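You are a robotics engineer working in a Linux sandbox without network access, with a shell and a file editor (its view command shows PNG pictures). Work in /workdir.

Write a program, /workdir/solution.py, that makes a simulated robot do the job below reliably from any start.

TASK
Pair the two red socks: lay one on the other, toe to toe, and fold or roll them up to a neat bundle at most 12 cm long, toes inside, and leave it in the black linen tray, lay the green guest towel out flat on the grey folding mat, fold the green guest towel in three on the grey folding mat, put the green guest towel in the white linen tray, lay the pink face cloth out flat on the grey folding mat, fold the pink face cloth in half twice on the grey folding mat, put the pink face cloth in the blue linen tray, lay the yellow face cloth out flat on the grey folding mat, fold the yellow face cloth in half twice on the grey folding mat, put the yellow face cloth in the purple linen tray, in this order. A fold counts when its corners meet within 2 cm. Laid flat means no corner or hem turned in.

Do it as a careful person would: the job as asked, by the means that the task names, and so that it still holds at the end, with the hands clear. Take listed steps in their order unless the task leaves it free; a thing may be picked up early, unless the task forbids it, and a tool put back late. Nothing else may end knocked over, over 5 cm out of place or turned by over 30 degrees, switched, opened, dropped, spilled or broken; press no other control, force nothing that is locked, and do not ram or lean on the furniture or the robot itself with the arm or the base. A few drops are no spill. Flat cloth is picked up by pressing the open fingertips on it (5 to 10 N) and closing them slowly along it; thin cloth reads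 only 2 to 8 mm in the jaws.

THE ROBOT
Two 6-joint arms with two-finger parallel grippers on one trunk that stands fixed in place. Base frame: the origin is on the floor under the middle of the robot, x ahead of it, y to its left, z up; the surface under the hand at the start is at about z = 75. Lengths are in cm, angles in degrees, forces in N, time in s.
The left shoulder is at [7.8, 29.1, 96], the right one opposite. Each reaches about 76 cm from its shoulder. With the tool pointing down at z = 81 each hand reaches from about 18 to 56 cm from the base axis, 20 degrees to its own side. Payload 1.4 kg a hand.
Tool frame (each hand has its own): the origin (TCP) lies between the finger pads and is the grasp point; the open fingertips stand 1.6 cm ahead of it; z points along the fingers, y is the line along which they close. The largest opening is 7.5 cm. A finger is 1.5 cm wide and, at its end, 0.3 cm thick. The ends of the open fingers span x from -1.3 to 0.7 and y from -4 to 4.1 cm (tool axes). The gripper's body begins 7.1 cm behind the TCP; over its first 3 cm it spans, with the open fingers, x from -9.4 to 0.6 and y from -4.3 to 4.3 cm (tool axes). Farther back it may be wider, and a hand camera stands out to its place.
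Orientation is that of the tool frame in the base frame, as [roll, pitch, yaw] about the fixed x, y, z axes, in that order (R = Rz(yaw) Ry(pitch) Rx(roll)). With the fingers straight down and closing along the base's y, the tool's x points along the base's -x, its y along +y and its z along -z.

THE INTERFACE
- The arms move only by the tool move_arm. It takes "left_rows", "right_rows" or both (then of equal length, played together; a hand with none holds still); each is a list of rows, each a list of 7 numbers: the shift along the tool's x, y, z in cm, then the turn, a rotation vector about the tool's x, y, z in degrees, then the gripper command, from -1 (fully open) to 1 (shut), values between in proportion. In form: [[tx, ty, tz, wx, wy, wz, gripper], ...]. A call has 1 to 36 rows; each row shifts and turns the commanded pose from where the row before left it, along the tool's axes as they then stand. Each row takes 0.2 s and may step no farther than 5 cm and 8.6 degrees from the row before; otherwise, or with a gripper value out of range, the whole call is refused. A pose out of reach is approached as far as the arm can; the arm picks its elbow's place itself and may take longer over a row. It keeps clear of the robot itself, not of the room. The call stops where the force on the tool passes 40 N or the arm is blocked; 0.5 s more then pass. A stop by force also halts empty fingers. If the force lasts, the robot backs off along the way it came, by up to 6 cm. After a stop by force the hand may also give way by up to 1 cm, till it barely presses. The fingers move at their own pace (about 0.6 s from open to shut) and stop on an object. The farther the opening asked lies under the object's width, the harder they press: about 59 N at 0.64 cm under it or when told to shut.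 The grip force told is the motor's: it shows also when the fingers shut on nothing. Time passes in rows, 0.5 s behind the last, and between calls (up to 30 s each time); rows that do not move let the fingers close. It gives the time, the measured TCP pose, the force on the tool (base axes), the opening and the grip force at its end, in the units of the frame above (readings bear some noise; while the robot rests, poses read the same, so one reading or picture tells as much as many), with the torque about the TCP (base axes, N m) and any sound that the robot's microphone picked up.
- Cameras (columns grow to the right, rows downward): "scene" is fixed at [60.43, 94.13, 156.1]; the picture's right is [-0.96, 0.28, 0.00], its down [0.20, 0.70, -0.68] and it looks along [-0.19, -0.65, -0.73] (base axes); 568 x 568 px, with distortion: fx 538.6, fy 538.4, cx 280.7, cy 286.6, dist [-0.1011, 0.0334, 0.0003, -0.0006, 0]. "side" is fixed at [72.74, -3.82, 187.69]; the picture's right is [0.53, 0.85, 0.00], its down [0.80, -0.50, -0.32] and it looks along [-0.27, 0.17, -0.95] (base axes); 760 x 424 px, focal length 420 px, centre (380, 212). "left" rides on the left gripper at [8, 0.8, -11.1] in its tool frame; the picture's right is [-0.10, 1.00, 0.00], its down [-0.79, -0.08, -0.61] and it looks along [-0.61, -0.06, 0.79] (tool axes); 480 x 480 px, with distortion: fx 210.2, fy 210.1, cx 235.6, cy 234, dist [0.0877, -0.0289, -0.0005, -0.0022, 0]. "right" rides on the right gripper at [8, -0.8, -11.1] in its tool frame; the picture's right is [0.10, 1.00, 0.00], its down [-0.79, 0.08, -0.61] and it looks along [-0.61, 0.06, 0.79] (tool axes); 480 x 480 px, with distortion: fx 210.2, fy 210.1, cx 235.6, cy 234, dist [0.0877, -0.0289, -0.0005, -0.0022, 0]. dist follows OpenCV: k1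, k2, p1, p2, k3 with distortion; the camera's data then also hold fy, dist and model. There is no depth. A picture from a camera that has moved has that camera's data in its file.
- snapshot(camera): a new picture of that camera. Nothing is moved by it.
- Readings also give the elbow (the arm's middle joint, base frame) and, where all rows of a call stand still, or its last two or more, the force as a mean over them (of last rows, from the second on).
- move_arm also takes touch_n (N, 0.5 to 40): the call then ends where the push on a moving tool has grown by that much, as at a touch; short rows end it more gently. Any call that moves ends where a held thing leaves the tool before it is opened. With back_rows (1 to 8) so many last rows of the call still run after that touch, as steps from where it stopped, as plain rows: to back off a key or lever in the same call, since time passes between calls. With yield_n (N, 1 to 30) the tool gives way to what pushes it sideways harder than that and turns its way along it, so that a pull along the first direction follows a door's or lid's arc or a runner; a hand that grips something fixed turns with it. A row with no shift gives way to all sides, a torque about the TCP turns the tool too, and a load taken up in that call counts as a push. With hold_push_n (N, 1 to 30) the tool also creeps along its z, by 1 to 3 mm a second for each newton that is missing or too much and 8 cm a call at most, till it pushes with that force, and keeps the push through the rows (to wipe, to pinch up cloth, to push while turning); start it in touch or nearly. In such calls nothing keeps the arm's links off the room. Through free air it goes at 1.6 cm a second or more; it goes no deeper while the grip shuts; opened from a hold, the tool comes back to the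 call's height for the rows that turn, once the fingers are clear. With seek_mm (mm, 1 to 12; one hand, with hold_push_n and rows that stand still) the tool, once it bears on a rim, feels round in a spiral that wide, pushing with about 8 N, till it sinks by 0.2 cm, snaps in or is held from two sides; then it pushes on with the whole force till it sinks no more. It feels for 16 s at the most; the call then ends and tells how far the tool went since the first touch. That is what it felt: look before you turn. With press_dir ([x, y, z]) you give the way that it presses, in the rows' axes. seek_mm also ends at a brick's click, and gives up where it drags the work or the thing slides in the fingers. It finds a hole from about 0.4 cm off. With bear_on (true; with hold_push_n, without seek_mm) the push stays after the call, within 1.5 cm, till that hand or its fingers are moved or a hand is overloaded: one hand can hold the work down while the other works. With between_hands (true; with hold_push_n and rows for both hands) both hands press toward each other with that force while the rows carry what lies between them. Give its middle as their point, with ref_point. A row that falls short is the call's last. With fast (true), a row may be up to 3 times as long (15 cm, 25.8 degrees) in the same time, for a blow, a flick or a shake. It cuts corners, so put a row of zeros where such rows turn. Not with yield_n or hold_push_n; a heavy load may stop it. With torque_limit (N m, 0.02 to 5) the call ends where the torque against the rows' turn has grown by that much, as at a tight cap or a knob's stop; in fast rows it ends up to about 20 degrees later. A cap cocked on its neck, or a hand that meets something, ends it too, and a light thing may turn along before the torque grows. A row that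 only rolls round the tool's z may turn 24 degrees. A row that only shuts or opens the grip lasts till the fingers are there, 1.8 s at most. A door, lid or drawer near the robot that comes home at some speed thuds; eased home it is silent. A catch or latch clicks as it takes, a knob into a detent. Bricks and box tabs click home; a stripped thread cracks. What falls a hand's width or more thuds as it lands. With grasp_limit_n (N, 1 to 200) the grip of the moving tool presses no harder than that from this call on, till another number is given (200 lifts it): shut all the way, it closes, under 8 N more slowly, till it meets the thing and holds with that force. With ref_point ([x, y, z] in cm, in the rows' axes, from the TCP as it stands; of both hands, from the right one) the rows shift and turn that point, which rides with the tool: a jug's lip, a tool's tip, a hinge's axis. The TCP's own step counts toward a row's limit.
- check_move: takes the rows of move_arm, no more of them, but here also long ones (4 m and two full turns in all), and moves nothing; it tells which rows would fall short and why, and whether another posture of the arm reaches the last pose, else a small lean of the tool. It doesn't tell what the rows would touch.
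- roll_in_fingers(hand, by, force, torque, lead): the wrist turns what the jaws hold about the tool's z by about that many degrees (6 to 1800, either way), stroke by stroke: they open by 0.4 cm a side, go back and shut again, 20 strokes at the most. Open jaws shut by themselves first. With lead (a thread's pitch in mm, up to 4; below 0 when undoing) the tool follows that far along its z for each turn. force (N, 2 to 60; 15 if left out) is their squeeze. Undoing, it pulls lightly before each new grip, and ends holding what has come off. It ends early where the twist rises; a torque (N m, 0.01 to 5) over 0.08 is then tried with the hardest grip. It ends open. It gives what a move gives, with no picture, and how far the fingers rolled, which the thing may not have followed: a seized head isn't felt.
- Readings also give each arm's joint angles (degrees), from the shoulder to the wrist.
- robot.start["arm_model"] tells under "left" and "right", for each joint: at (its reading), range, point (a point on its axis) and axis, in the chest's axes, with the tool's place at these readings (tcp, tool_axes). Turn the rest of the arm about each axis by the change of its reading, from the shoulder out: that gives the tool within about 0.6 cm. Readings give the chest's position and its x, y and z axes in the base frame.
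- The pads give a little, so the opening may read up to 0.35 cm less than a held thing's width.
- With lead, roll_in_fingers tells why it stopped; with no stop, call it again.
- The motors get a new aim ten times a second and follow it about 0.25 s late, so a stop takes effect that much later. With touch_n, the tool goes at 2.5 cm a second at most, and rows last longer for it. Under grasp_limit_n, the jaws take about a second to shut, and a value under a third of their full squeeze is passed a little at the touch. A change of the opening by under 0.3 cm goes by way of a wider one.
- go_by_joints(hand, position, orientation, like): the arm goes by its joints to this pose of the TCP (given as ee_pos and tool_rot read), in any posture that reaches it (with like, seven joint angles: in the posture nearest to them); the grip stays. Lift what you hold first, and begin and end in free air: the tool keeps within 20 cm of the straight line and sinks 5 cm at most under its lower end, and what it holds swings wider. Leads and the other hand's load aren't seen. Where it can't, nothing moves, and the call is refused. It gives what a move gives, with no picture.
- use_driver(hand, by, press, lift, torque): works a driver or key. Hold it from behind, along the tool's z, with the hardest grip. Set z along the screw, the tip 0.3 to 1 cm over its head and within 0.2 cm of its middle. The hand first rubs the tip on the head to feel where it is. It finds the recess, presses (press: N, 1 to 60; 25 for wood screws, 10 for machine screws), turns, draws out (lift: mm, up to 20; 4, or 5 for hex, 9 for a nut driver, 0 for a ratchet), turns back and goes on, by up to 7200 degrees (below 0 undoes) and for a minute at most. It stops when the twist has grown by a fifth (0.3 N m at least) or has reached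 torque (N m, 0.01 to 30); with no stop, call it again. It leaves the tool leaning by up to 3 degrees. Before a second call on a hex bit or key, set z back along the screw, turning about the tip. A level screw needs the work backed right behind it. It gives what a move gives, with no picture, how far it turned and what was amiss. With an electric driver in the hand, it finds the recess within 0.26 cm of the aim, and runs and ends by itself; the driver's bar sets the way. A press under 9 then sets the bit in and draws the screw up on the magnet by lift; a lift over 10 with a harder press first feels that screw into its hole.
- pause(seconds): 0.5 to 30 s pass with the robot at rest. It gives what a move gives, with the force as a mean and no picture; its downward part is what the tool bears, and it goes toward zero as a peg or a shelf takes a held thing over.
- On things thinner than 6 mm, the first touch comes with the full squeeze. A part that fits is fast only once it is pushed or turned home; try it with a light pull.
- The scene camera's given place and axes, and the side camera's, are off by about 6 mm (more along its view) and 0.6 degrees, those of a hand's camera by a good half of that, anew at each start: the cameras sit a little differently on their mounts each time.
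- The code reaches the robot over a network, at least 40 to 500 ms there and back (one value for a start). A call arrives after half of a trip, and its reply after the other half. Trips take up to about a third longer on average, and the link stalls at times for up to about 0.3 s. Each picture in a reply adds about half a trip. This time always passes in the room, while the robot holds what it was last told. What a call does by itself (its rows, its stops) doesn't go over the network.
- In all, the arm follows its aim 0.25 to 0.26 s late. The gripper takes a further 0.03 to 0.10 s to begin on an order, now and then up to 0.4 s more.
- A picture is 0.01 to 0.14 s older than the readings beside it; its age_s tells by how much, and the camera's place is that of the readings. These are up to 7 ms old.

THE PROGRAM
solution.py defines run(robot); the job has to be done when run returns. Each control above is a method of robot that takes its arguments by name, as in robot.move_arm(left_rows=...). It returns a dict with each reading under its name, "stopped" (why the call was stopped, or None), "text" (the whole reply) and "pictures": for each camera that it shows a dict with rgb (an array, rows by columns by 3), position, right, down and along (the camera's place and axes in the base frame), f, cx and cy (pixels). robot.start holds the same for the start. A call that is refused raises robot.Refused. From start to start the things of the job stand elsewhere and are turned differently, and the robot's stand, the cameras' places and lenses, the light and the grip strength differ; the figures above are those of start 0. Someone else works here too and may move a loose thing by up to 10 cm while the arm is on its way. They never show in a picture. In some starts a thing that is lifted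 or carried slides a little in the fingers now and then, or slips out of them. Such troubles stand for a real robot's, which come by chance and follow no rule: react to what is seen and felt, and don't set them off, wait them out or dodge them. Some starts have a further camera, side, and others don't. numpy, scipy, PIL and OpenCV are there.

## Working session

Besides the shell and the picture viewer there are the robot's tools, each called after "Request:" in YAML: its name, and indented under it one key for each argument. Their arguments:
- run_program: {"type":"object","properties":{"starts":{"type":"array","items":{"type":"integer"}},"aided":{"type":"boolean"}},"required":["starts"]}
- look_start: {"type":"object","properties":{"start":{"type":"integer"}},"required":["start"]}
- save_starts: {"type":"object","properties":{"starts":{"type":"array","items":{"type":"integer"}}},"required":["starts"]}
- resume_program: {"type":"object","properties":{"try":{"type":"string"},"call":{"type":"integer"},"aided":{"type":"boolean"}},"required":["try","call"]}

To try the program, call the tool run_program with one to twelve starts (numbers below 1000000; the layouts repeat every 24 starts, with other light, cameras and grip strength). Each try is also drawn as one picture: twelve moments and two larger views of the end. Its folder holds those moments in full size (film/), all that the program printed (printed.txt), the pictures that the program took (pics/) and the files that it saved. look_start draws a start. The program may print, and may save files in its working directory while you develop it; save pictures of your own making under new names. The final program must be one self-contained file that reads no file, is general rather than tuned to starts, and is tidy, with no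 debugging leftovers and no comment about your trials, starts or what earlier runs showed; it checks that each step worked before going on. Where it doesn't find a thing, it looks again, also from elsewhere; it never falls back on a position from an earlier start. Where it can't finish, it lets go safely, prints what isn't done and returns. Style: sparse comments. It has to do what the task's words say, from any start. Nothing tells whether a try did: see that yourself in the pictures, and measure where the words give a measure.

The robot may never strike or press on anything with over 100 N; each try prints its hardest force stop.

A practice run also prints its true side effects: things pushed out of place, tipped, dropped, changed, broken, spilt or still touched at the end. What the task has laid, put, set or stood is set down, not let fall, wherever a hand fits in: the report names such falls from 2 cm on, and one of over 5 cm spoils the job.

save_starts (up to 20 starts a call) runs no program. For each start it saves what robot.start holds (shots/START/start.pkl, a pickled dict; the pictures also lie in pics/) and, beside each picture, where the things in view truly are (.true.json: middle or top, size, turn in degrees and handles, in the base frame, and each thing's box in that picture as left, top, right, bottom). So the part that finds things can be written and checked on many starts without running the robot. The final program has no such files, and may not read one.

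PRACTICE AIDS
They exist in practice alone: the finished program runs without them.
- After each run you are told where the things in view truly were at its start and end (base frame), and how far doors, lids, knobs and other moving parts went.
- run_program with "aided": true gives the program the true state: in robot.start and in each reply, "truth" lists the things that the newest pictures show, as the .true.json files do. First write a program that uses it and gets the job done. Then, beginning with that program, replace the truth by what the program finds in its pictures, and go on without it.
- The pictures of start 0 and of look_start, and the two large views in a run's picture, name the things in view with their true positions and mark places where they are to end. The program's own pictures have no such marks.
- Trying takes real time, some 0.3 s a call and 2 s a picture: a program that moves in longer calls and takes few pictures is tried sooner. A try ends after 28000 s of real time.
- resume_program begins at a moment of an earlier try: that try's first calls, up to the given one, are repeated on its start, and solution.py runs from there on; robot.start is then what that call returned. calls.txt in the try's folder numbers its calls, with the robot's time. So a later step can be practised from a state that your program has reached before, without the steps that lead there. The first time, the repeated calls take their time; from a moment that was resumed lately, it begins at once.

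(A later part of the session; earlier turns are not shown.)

```bash
cd /workdir; cat mk.sh; wc -l src/*; cat src/a_base.py src/b_view.py
```

```text
#!/bin/bash
/workdir/build.sh a_base b_view c_world d_rig e_see f_hands g_cloth h_fold i_socks j_job dev ${1:-x_dev}
   159 src/a_base.py
   119 src/b_view.py
   109 src/c_world.py
   228 src/d_rig.py
   100 src/dev.py
   227 src/e_see.py
   289 src/f_hands.py
   171 src/g_cloth.py
   225 src/h_fold.py
   151 src/i_socks.py
    19 src/j_job.py
    13 src/x_dev.py
    70 src/x_e1.py
   100 src/x_e2.py
    31 src/x_map.py
    30 src/x_map2.py
    83 src/x_prim.py
    19 src/x_res.py
  2143 total
import functools
import itertools
import math
import re

import cv2
import numpy as np
from scipy import ndimage, spatial
from scipy.spatial.transform import Rotation

HANDS = ("left", "right")
SIDE = {"left": 1.0, "right": -1.0}
UP = np.array([0.0, 0.0, 1.0])
OPEN, SHUT = -1.0, 1.0


class Failed(Exception):
    """The job can't be finished."""


class Upset(Exception):
    """The piece didn't come out as it should and has to be begun again."""


# ---------------------------------------------------------------- geometry

def vec(*a):
    return np.array(a, float)


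def norm(v):
    return float(np.linalg.norm(v))


def unit(v):
    return np.asarray(v, float) / (norm(v) + 1e-12)


def at(xy, z):
    return vec(xy[0], xy[1], z)


def perp(v):
    return vec(-v[1], v[0])


def heading(v):
    return math.degrees(math.atan2(v[1], v[0]))


def toward(deg):
    return vec(math.cos(math.radians(deg)), math.sin(math.radians(deg)))


def wrap(deg, period=360.0):
    return (deg + period / 2) % period - period / 2


def rot(rotvec_deg):
    return cv2.Rodrigues(np.radians(np.asarray(rotvec_deg, float)))[0]


def rotvec(R):
    return np.degrees(Rotation.from_matrix(R).as_rotvec())


def tool_frame(yaw, lean=0.0):
    """Fingers down, camera looking along `yaw`; `lean` swings the fingers that way."""
    angles = np.stack(np.broadcast_arrays(yaw, -np.asarray(lean)), -1)
    return Rotation.from_euler("ZY", angles, degrees=True).as_matrix() * [-1, 1, -1]


def tipped(way, deg):
    """The turn that swings fingers that point down by `deg` toward the level direction `way`."""
    return Rotation.from_rotvec(raised(np.asarray(way)[..., ::-1] * [deg, -deg], 0.0), degrees=True).as_matrix()


def raised(pts, z):
    pts = np.asarray(pts, float)
    return np.concatenate([pts[..., :2], np.full(pts.shape[:-1] + (1,), z)], -1)


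def rectangle(centre, yaw, size):
    u, v = toward(yaw) * size[0] / 2, toward(yaw + 90) * size[1] / 2
    return np.array([u + v, v - u, -u - v, u - v]) + centre


# ---------------------------------------------------------------- arm

SHOULDER_Z, UPPER, FORE, WRIST, FINGER, CRANK, TIP = 96.0, 26.4, (24.5, 6.0), 7.4, 16.63, 4.4, 1.6
LIMITS = np.array([[-145, 170], [-85, 115], [31, 172], [-85, 85], [5, 175], [-114, 114]], float)
PLATE = vec(15.4, 41.5, 85.5)  # how far the robot's base plate reaches in x, y and z

# the hand as balls in tool axes: place, radius toward the robot's body, radius toward the other arm, lowest height
HAND_BALLS = np.array([(x, s * y, *rest) for x, y, *rest in (
    (0, 2.5, 0.5, 2.7, 1.7, 70), (-1, 3.5, -4, 4.0, 2.0, 77.3),
    (-1.8, 3.5, -8.6, 3.3, 1.7, 79.5), (-7, 3.5, -8.6, 4.7, 1.7, 79.5)) for s in (1, -1)]
    + [(-4.4, 0, -13, 4.2, 3.5, 81), (3, 0, -12, 2.4, 2.0, 79.5), (8, 0, -11.5, 2.9, 2.2, 79.7)])
LINK_RADII = (5.0, 4.8, 5.9, 3.8, 4.0, 5.0, 7.2, 5.2, 5.8, 4.8)
OUTER_RADII, RADII = np.r_[HAND_BALLS[:, 3], LINK_RADII], np.r_[HAND_BALLS[:, 4], LINK_RADII]


def arm_base(hand):
    return vec(6.0, 30.0 * SIDE[hand])


def forward(hand, q):
    """TCP, tool axes and the centres of the arm's balls, for one set of joint angles or many."""
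    s, j = SIDE[hand], np.radians(q).T[..., None]
    az, lift, pitch = -s * j[0], j[1] + j[2] - math.pi / 2, j[1] + j[2] + j[3] - math.pi / 2
    out = np.concatenate([np.cos(az), np.sin(az), 0 * az], -1)
    shoulder = at(arm_base(hand), SHOULDER_Z) + 2 * out
    elbow = shoulder + UPPER * (np.sin(j[1]) * out + np.cos(j[1]) * UP)
    wrist = elbow + np.cos(lift) * (FORE[0] * out + FORE[1] * UP) + np.sin(lift) * (FORE[1] * out - FORE[0] * UP)
    centre = wrist + WRIST * (np.cos(pitch) * out - np.sin(pitch) * UP)
    R = (Rotation.from_euler("ZYZ", np.concatenate([az, pitch, s * (j[4] - math.pi / 2)], -1))
         * Rotation.from_euler("XY", np.concatenate([-s * j[5], 0 * az + math.pi / 2], -1))).as_matrix()
    p = centre + R @ vec(CRANK, 0, FINGER)
    links = ([centre, centre + 4.5 * (np.sin(pitch) * out + np.cos(pitch) * UP)]
             + [wrist + t * (elbow - wrist) for t in (0, 0.25, 0.5, 0.75, 1)]
             + [shoulder + t * (elbow - shoulder) for t in (0.75, 0.25, 0.5)])
    return p, R, np.concatenate([p[..., None, :] + HAND_BALLS[:, :3] @ R.swapaxes(-1, -2), np.stack(links, -2)], -2)


def inverse(hand, p, R):
    """Joint angles with the elbow up, for one pose or many; beyond the arm's length the elbow overstretches."""
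    s, fore = SIDE[hand], math.hypot(*FORE)
    (yx, yy, yz), (zx, zy, zz) = R[..., 1].T, R[..., 2].T
    cx, cy, cz = (p - FINGER * R[..., 2] - CRANK * R[..., 0] - at(arm_base(hand), SHOULDER_Z)).T
    az = np.arctan2(cy, cx)
    ca, sa = np.cos(az), np.sin(az)
    pitch, swing = np.arctan2(-zz, zx * ca + zy * sa), np.arcsin(0.999999 * (zy * ca - zx * sa))
    cp, sp = np.cos(pitch), np.sin(pitch)
    r, h = np.hypot(cx, cy) - 2.0 - WRIST * cp, cz + WRIST * sp
    far = np.hypot(r, h)
    d = np.minimum(np.maximum(far, 2.0), UPPER + fore - 1e-3)
    q2 = np.arctan2(r, h) - np.arccos((UPPER ** 2 + d * d - fore ** 2) / (2 * UPPER * d))
    q3 = np.arccos((d * d - UPPER ** 2 - fore ** 2) / (2 * UPPER * fore)) + math.atan2(FORE[1], FORE[0])
    out = yx * ca + yy * sa
    roll = np.arctan2(out * sp + yz * cp, (yy * ca - yx * sa) * np.cos(swing) - (out * cp - yz * sp) * np.sin(swing))
    return np.degrees([-s * az, q2, q3 - 0.1 * (far - d), pitch - q2 - q3 + math.pi / 2,
                       math.pi / 2 + s * swing, -s * roll]).T


def body_gap(hand, pts):
    """Room left between the hand and the robot's plate, its mast or the upper arm."""
    own = pts[:, :len(HAND_BALLS)]
    over = np.abs(own) - PLATE
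    gaps = [np.linalg.norm(np.maximum(over, 0), axis=-1) + np.minimum(over.max(-1), 0),
            np.linalg.norm(own[..., :2], axis=-1) - 5.0,
            np.linalg.norm(own - pts[:, -1:], axis=-1) - 4.5,
            np.linalg.norm(own - at(arm_base(hand), SHOULDER_Z - 2), axis=-1) - 6.0]
    return (np.min(gaps, 0) - HAND_BALLS[:, 3]).min(1)


def arm_gaps(a, b):
    """Room between the arms, for every pose of one with every pose of the other."""
    d = spatial.distance.cdist(a.reshape(-1, 3), b.reshape(-1, 3)).reshape(len(a), len(RADII), len(b), len(RADII))
    return ((d - RADII[:, None, None]).min(1) - RADII).min(-1)
# ---------------------------------------------------------------- pictures

TABLE_Z, MAT_Z, RIM_Z = 75.0, 75.3, 78.0
MAT_SIZE = (34.0, 43.0)

# log(R/G), log(B/G) against the grey of the mat
TINTS = {"grey": (0.0, 0.0), "wood": (0.17, -0.30), "red": (0.85, -0.10), "green": (-0.36, -0.30),
         "pink": (0.43, 0.05), "yellow": (0.17, -0.76), "blue": (-0.28, 0.27), "purple": (0.21, 0.43)}
TINT_NAMES = list(TINTS)
TINT_TABLE = np.array(list(TINTS.values()), np.float32)
CLOTH_COLOURS = ("red", "green", "pink", "yellow")
# how well a log brightness, taken against the mat's, suits each kind of grey
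GREYS = {"black": ((-0.45, -0.1), (1, -1)), "white": ((-1.0, -0.4, 0.0, 0.4), (-1, 0, 0.3, 1)),
         "grey": ((-0.7, -0.4, 0.25, 0.5), (-0.6, 1, 1, -0.6))}

# outlines of the two open fingers about their tips, in the left camera's picture
FINGER_OUTLINES = (((-23.6, 33.6), (-7.6, 10.8), (0, 0), (3.6, 4.8), (5, 17), (4.8, 40)),
                   ((-0.8, 37.6), (-2.8, 7.6), (0, 0), (7.2, 7.6), (17, 23.6), (33, 36)))
FINGERTIPS = np.array([[0.75, -3.92, 1.6], [0.75, 3.92, 1.6]])


def sample(img, uv, outside=0.0):
    uv = np.asarray(uv, np.float32)
    flat = uv if uv.ndim == 3 else uv.reshape(1, -1, 2)
    out = cv2.remap(img, flat, None, cv2.INTER_LINEAR, borderValue=(outside,) * 4)
    return out.reshape(uv.shape[:-1] + img.shape[2:])


def nearest_tint(ch):
    d = ((ch[..., None, :2] - TINT_TABLE) ** 2).sum(-1)
    return d.argmin(-1), np.sqrt(d.min(-1))


class View:
    """A picture with its camera; R's columns are the picture's right, down and along."""

    def __init__(self, name, pic):
        self.name, self.rgb = name, np.ascontiguousarray(pic["rgb"])
        self.pos = np.array(pic["position"], float)
        u, _, vt = np.linalg.svd(np.array([pic["right"], pic["down"], pic["along"]], float).T)
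        self.R = u @ vt
        self.K = np.array([[pic["f"], 0, pic["cx"]], [0, pic.get("fy", pic["f"]), pic["cy"]], [0, 0, 1]], float)
        self.dist = np.array(pic.get("dist", np.zeros(5)), float)
        a = np.log(cv2.GaussianBlur(self.rgb.astype(np.float32), (0, 0), 0.7) + 4)
        self.ch = np.dstack([a[..., 0] - a[..., 1], a[..., 2] - a[..., 1], a[..., 1]])
        self.free = np.ones(self.rgb.shape[:2], np.float32)

    def project(self, pts):
        c = (np.asarray(pts, float) - self.pos) @ self.R
        depth = np.maximum(c[..., 2], 1e-3)
        x, y = c[..., 0] / depth, c[..., 1] / depth
        r2 = x * x + y * y
        k1, k2, p1, p2, k3 = self.dist
        f = 1 + r2 * (k1 + r2 * (k2 + r2 * k3))
        u = self.K[0, 0] * (x * f + 2 * p1 * x * y + p2 * (r2 + 2 * x * x)) + self.K[0, 2]
        v = self.K[1, 1] * (y * f + p1 * (r2 + 2 * y * y) + 2 * p2 * x * y) + self.K[1, 2]
        return np.where((r2 < 2.6)[..., None], np.stack([u, v], -1), -1e4)

    def ideal(self, uv):
        n = cv2.undistortPoints(np.asarray(uv, float).reshape(-1, 1, 2), self.K, self.dist).reshape(-1, 2)
        return np.c_[n, np.ones(len(n))]

    def on_plane(self, uv, z):
        d = self.ideal(uv) @ self.R.T
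        return self.pos + d * ((z - self.pos[2]) / np.minimum(d[:, 2], -1e-3))[:, None]

    def balance(self, cast, places):
        """Takes colour cast and exposure out, judged by the mat and the wood around it; returns them."""
        uv = self.project(places)
        s = sample(self.ch, uv)[sample(self.free, uv) > 0.99]
        s = s[s[:, 2] > 3.5]
        for reach in (0.2, 0.12, 0.08):
            kind, off = nearest_tint(s - cast)
            good = (kind < 2) & (off < reach)
            if good.sum() > 30:
                cast = np.median(s[good] - np.c_[TINT_TABLE[kind[good]], 0.15 * kind[good]], 0)
        self.ch -= cast
        return cast

    def fingertips(self, guesses):
        """Where the open fingers' tips stand in a hand's picture."""
        img, found = np.log(cv2.GaussianBlur(self.rgb.astype(np.float32), (0, 0), 0.7) + 8), []
        outlines = np.array(FINGER_OUTLINES, float)
        if self.name == "right":
            outlines = outlines[::-1, ::-1] * [-1, 1]
        shifts = np.mgrid[-14:14.1:0.5, -12:12.1:0.5].reshape(2, -1).T
        for guess, outline in zip(guesses, outlines):
            score = np.zeros(len(shifts))
            for a, b in zip(outline, outline[1:]):
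                out = -perp(unit(b - a)) * 1.8
                pts = guess + shifts[:, None] + np.linspace(a, b, 6)[1:-1]
                step = np.linalg.norm(sample(img, pts + out) - sample(img, pts - out), axis=-1)
                score += np.minimum(step, 0.9).sum(1)
            found.append(guess + shifts[score.argmax()])
        return np.array(found)

    def mat_edges(self, corners, reach):
        """Rows (side, ideal ray) where grey turns to wood within `reach` pixels of the mat's outline."""
        found, steps = [], np.arange(-reach - 6, reach + 7.0)
        for k in range(4):
            a, b = corners[k], corners[(k + 1) % 4]
            pts, along = np.linspace(a, b, 34)[2:-2], unit(b - a)
            uv = self.project(pts)
            t = self.project(pts + 0.1 * along) - uv
            n = np.c_[-t[:, 1], t[:, 0]] / (np.linalg.norm(t, axis=1)[:, None] + 1e-9)
            n *= np.sign(((self.project(pts - 0.1 * at(perp(along), 0)) - uv) * n).sum(1))[:, None]
            grid = uv[:, None] + steps[None, :, None] * n[:, None]
            s, free = sample(self.ch, grid), sample(self.free, grid) > 0.99
            w, off = (s[..., 0] * 0.17 - s[..., 1] * 0.3) / 0.119, np.abs(s[..., 0] * 0.3 + s[..., 1] * 0.17) / 0.345
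            grey = free & (np.abs(w) < 0.4) & (off < 0.08) & (np.abs(s[..., 2] + 0.15) < 0.7)
            wood = free & (w > 0.55) & (w < 1.6) & (off < 0.1) & (s[..., 2] > -1.0)
            hit = (w[:, 6:-6] < 0.5) & (w[:, 7:-5] >= 0.5) & wood[:, 8:-4] & wood[:, 9:-3]
            for j in range(5):
                hit &= grey[:, j:j - 12]
            for i in np.flatnonzero(hit.any(1)):
                j = 6 + min(np.flatnonzero(hit[i]), key=lambda j: abs(steps[j + 6]))
                found.append([k, *(uv[i] + n[i] * (steps[j] + (0.5 - w[i, j]) / (w[i, j + 1] - w[i, j])))])
        found = np.array(found).reshape(-1, 3)
        return np.c_[found[:, 0], self.ideal(found[:, 1:])] if len(found) else np.zeros((0, 4))
```

```bash
cd /workdir; cat src/d_rig.py
```

```text
# ---------------------------------------------------------------- motion

CRUISE_Z = 85.0
BLOCKED = 10.0  # plans that cost this much can't be carried out

# tilts (about x and y) and spins (about z) by which a carrying hand may depart from the axes wished for
OFFSETS = np.array(sorted(((x, y, spin) for x in range(-72, 73, 8) for y in range(-72, 73, 8) if math.hypot(x, y) < 73
                           for spin in (0, 15, -15, 30, -30, 50, -50, 75, -75)), key=norm), float)
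OFFSET_TURNS = (Rotation.from_rotvec(OFFSETS * [1, 1, 0], degrees=True)
                * Rotation.from_rotvec(OFFSETS * [0, 0, 1], degrees=True)).as_matrix()


def between(a, b, t):
    return a[0] + t * (b[0] - a[0]), a[1] @ rot(t * rotvec(a[1].T @ b[1]))


def other(hand):
    return HANDS[1 - HANDS.index(hand)]


def jaws(opening):
    return 1 - 2 * min(opening, 7.5) / 7.5


def tip_pose(tip, R):
    return tip - TIP * R[..., 2], R


def parked(hand):
    yaw = 55 * SIDE[hand]
    return at(arm_base(hand) + 22 * toward(yaw), 97), tool_frame(yaw)


class Rig:
    """Moves the hands and takes pictures, all in true poses."""

    def __init__(self, robot):
        self.robot, self.now, self.world = robot, robot.start, World()
        self.command = {h: self.reading(h) for h in HANDS}
        self.grip = {h: jaws(self.gap(h)) for h in HANDS}

    def reading(self, hand):
        R = Rotation.from_euler("xyz", self.now[hand + "_tool_rot"], degrees=True).as_matrix()
        return np.array(self.now[hand + "_ee_pos"], float), R

    def pose(self, hand):
        return self.world.true_pose(hand, self.reading(hand))

    def tip(self, hand):
        p, R = self.pose(hand)
        return p + TIP * R[:, 2]

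    def aim(self, hand):
        return self.world.true_pose(hand, self.command[hand])

    def gap(self, hand):
        return self.now[hand + "_finger_gap"]

    def force(self, hand):
        return np.array(self.now.get(hand + "_mean force", self.now[hand + "_contact_force"]), float)

    def mask_arms(self, view):
        for h in HANDS:
            p, R = self.reading(h)
            if h == view.name:
                view.free[310:, 60:440] = 0
                for s in (-1, 1):
                    y = self.gap(h) / 2
                    finger = [(1.3, y - 0.5, 1.9), (1.3, y + 0.9, 1.9), (1.0, y + 2.9, -5.5), (1.0, y - 0.5, -7),
                              (-5, y - 0.6, -7), (-1.5, y - 0.6, 1.6)]
                    uv = view.project(p + (np.array(finger) * [1, s, 1]) @ R.T)
                    cv2.fillConvexPoly(view.free, cv2.convexHull(uv[uv[:, 0] > -1e3].astype(np.int32)), 0.0)
                continue
            pts = forward(h, inverse(h, *self.pose(h)))[2]
            for uv, depth, r in zip(view.project(pts), (pts - view.pos) @ view.R[:, 2], OUTER_RADII + 0.7):
                if depth > r and uv[0] > -1e3:
                    cv2.circle(view.free, (int(uv[0]), int(uv[1])), int(view.K[0, 0] * r / depth) + 2, 0.0, -1)
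        return view

    def view_of(self, name, pic, **options):
        view = self.mask_arms(View(name, pic))
        return self.world.place(view, self.reading(name) if name in HANDS else None, **options)

    def look(self, name, **options):
        return self.view_of(name, self.robot.snapshot(camera=name)["pictures"][name], **options)

    # planning

    def room(self, hand, p, R):
        """For many poses: the room left to joint limits, robot and table, and the arm's balls."""
        q = self.world.read_joints(hand, p, R)
        pts = forward(hand, q)[2]
        slack = np.minimum(q - LIMITS[:, 0], LIMITS[:, 1] - q).min(1)
        height = (p[:, 2:] + R[:, 2] @ HAND_BALLS[:, :3].T - HAND_BALLS[:, 5]).min(1)
        return np.min([slack / 4, body_gap(hand, pts) - 0.5, height], 0), pts

    def choose(self, wishes, rise=0.0):
        """wishes: hand -> (fingertip, axes to choose from, their costs). Returns the cost and each hand's choice."""
        ranked = []
        for h, (tip, Rs, cost) in wishes.items():
            room, pts = self.room(h, *tip_pose(tip, Rs))
            if rise:
                room = np.minimum(room, self.room(h, *tip_pose(tip + rise * UP, Rs))[0])
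            cost = cost + (room < 0) * (BLOCKED - 5 * room) + 0.3 * np.clip(1.5 - room, 0, 1.5)
            order = np.argsort(cost)[:120]
            ranked.append((order, cost[order], pts[order]))
        if len(ranked) == 1:
            return ranked[0][1][0], {h: ranked[0][0][0] for h in wishes}
        (ia, ca, a), (ib, cb, b) = ranked
        if arm_gaps(a[:1], b[:1]) > 3.5:
            return ca[0] + cb[0], dict(zip(wishes, (ia[0], ib[0])))
        gap = arm_gaps(a, b)
        total = ca[:, None] + cb + 0.6 * np.maximum(3.5 - gap, 0) + (gap < 1.2) * BLOCKED
        i, j = np.unravel_index(total.argmin(), total.shape)
        return total[i, j], dict(zip(wishes, (ia[i], ib[j])))

    def route(self, paths):
        """paths: hand -> list of (fingertip, axes wished for). Returns the worst cost and poses within reach."""
        poses, last, worst = {h: [] for h in paths}, {}, 0.0
        for stops in zip(*paths.values()):
            for count in (60, len(OFFSETS)):
                offsets, wishes = OFFSETS[:count], {}
                for h, (tip, R) in zip(paths, stops):
                    cost = ((offsets / [40, 40, 45]) ** 2 + ((offsets - last.get(h, offsets)) / 40) ** 2).sum(1)
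                    wishes[h] = (tip, OFFSET_TURNS[:count] @ R, cost)
                cost, chosen = self.choose(wishes)
                if cost < 0.5:
                    break
            worst = max(worst, cost)
            for h, i in chosen.items():
                last[h] = 0.7 * OFFSETS[i]
                poses[h].append(tip_pose(wishes[h][0], wishes[h][1][i]))
        return worst, poses

    def swing(self, starts, goals):
        """Poses along the joints' straight way, kept high in between, and the least room on it."""
        t, poses, pts, room = np.linspace(0, 1, 13)[:, None], {}, [], 9.0
        for h in HANDS:
            a, b = starts[h], goals.get(h, starts[h])
            q = (1 - t) * inverse(h, *a) + t * inverse(h, *b)
            q[1:-1] = np.clip(q[1:-1], *LIMITS.T)
            p, R, _ = forward(h, q)
            ramps = [end[0][2] + 1.5 * np.linalg.norm(p[:, :2] - end[0][:2], axis=1) for end in (a, b)]
            p[:, 2] = np.maximum(p[:, 2], np.minimum(np.minimum(*ramps), CRUISE_Z + TIP))
            left, balls = self.room(h, p, R)
            pts.append(balls)
            if h in goals:
                poses[h], room = list(zip(p, R))[1:], min(room, left[1:-1].min() - min(left[0], left[-1], 0) + 0.4)
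        gap = np.diag(arm_gaps(*pts))
        return poses, min(room, gap[1:-1].min() - min(gap[0], gap[-1], 4.0) + 0.5)

    # moving

    def play(self, tracks, onward=0, **options):
        """tracks: hand -> list of (position, axes, grip), one a row. Returns why it ended early, or None.
        Up to `onward` times it goes on past a row that falls short or the loss of what a hand held."""
        count, first = max(len(t) for t in tracks.values()), 0
        while first < count:
            rows = {}
            for h, track in tracks.items():
                p, R = self.command[h]
                rows[h + "_rows"] = []
                for i in range(first, min(first + 36, count)):
                    *pose, g = track[min(i, len(track) - 1)]
                    p2, R2, _ = forward(h, self.world.read_joints(h, *pose))
                    shift, turn = R.T @ (p2 - p), rotvec(R.T @ R2)
                    share = 1 / max(1.0, norm(shift) / 4.95, norm(turn) / 8.5)
                    shift, turn = shift * share * (norm(shift) > 0.02), turn * share * (norm(turn) > 0.05)
                    rows[h + "_rows"].append([float(v) for v in (*shift, *turn, g)])
                    p, R = p + R @ shift, R @ rot(turn)
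                self.command[h], self.grip[h] = (p, R), g
            self.now = self.robot.move_arm(**rows, **options)
            why = self.now["stopped"] or next((s for s in self.now["text"].split("\n") if "out of reach" in s), None)
            if not why:
                first += 36
                continue
            for h in tracks:
                self.command[h] = self.reading(h)
            row = re.search(r"row (\d+)", why)
            if not (onward and row and ("out of reach" in why or "left the tool" in why)):
                return why
            first, onward = first + max(1, int(row.group(1))), onward - 1
        return None

    def go(self, poses, step, grip=None, ease=False, **options):
        """Straight through each hand's list of poses, at `step` cm a row at most; the hands pass theirs together."""
        ways = {h: [self.aim(h)] + p for h, p in poses.items()}
        legs = np.max([[max(norm(b[0] - a[0]) / step, norm(rotvec(a[1].T @ b[1])) / 7.8,
                            np.abs(wrap(inverse(h, *b) - inverse(h, *a)))[:3].max() / 8, 1e-3)
                        for a, b in zip(way, way[1:])] for h, way in ways.items()], 0)
        clock = np.r_[0, np.cumsum(legs)]
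        marks = np.linspace(0, clock[-1], math.ceil(clock[-1]) + 1)[1:]
        if ease:
            marks = np.r_[marks[:-1], clock[-1] - marks[0] * vec(0.35, 0, 0)]
        stops = np.interp(marks, clock, np.arange(len(clock)) * (1 - 1e-9))
        return self.play({h: [(*between(way[int(s)], way[int(s) + 1], s % 1), self.grip[h] if grip is None else grip)
                              for s in stops] for h, way in ways.items()}, **options)

    def carry(self, paths, step=3.5, **options):
        """paths: hand -> list of (fingertip, axes wished for)."""
        why = self.go(self.route(paths)[1], step, onward=4, **options)
        if why and "as much as was asked" not in why:
            raise Upset(why)

    def travel(self, goals):
        """Takes empty hands to their goals; a hand without one stands aside."""
        here, aside = {h: self.aim(h) for h in HANDS}, {h: parked(h) for h in HANDS}
        goals = {**aside, **goals}
        plans = [[goals]] + [[{h: goals[h]}, goals] for h in HANDS] + [[{h: aside[h]}, goals] for h in HANDS]
        best = (-1e9, None)
        for plan in plans + [[aside, goals]] + [[{h: aside[h]}, aside, {h: goals[h]}, goals] for h in HANDS]:
            state, legs = dict(here), []
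            for leg in plan:
                leg = {h: g for h, g in leg.items() if norm(g[0] - state[h][0]) + norm(g[1] - state[h][1]) > 0.05
                       and not (g is aside[h] and norm(g[0] - state[h][0]) < 3)}
                if leg:
                    legs.append(self.swing(state, leg))
                    state.update(leg)
            room = min((leg[1] for leg in legs), default=0.0)
            if room > best[0]:
                best = (room, legs)
            if room >= 0:
                break
        for poses, _ in best[1]:
            why = self.go(poses, 4.4, OPEN, ease=True, onward=3)
            if why:
                return why
        return None
```

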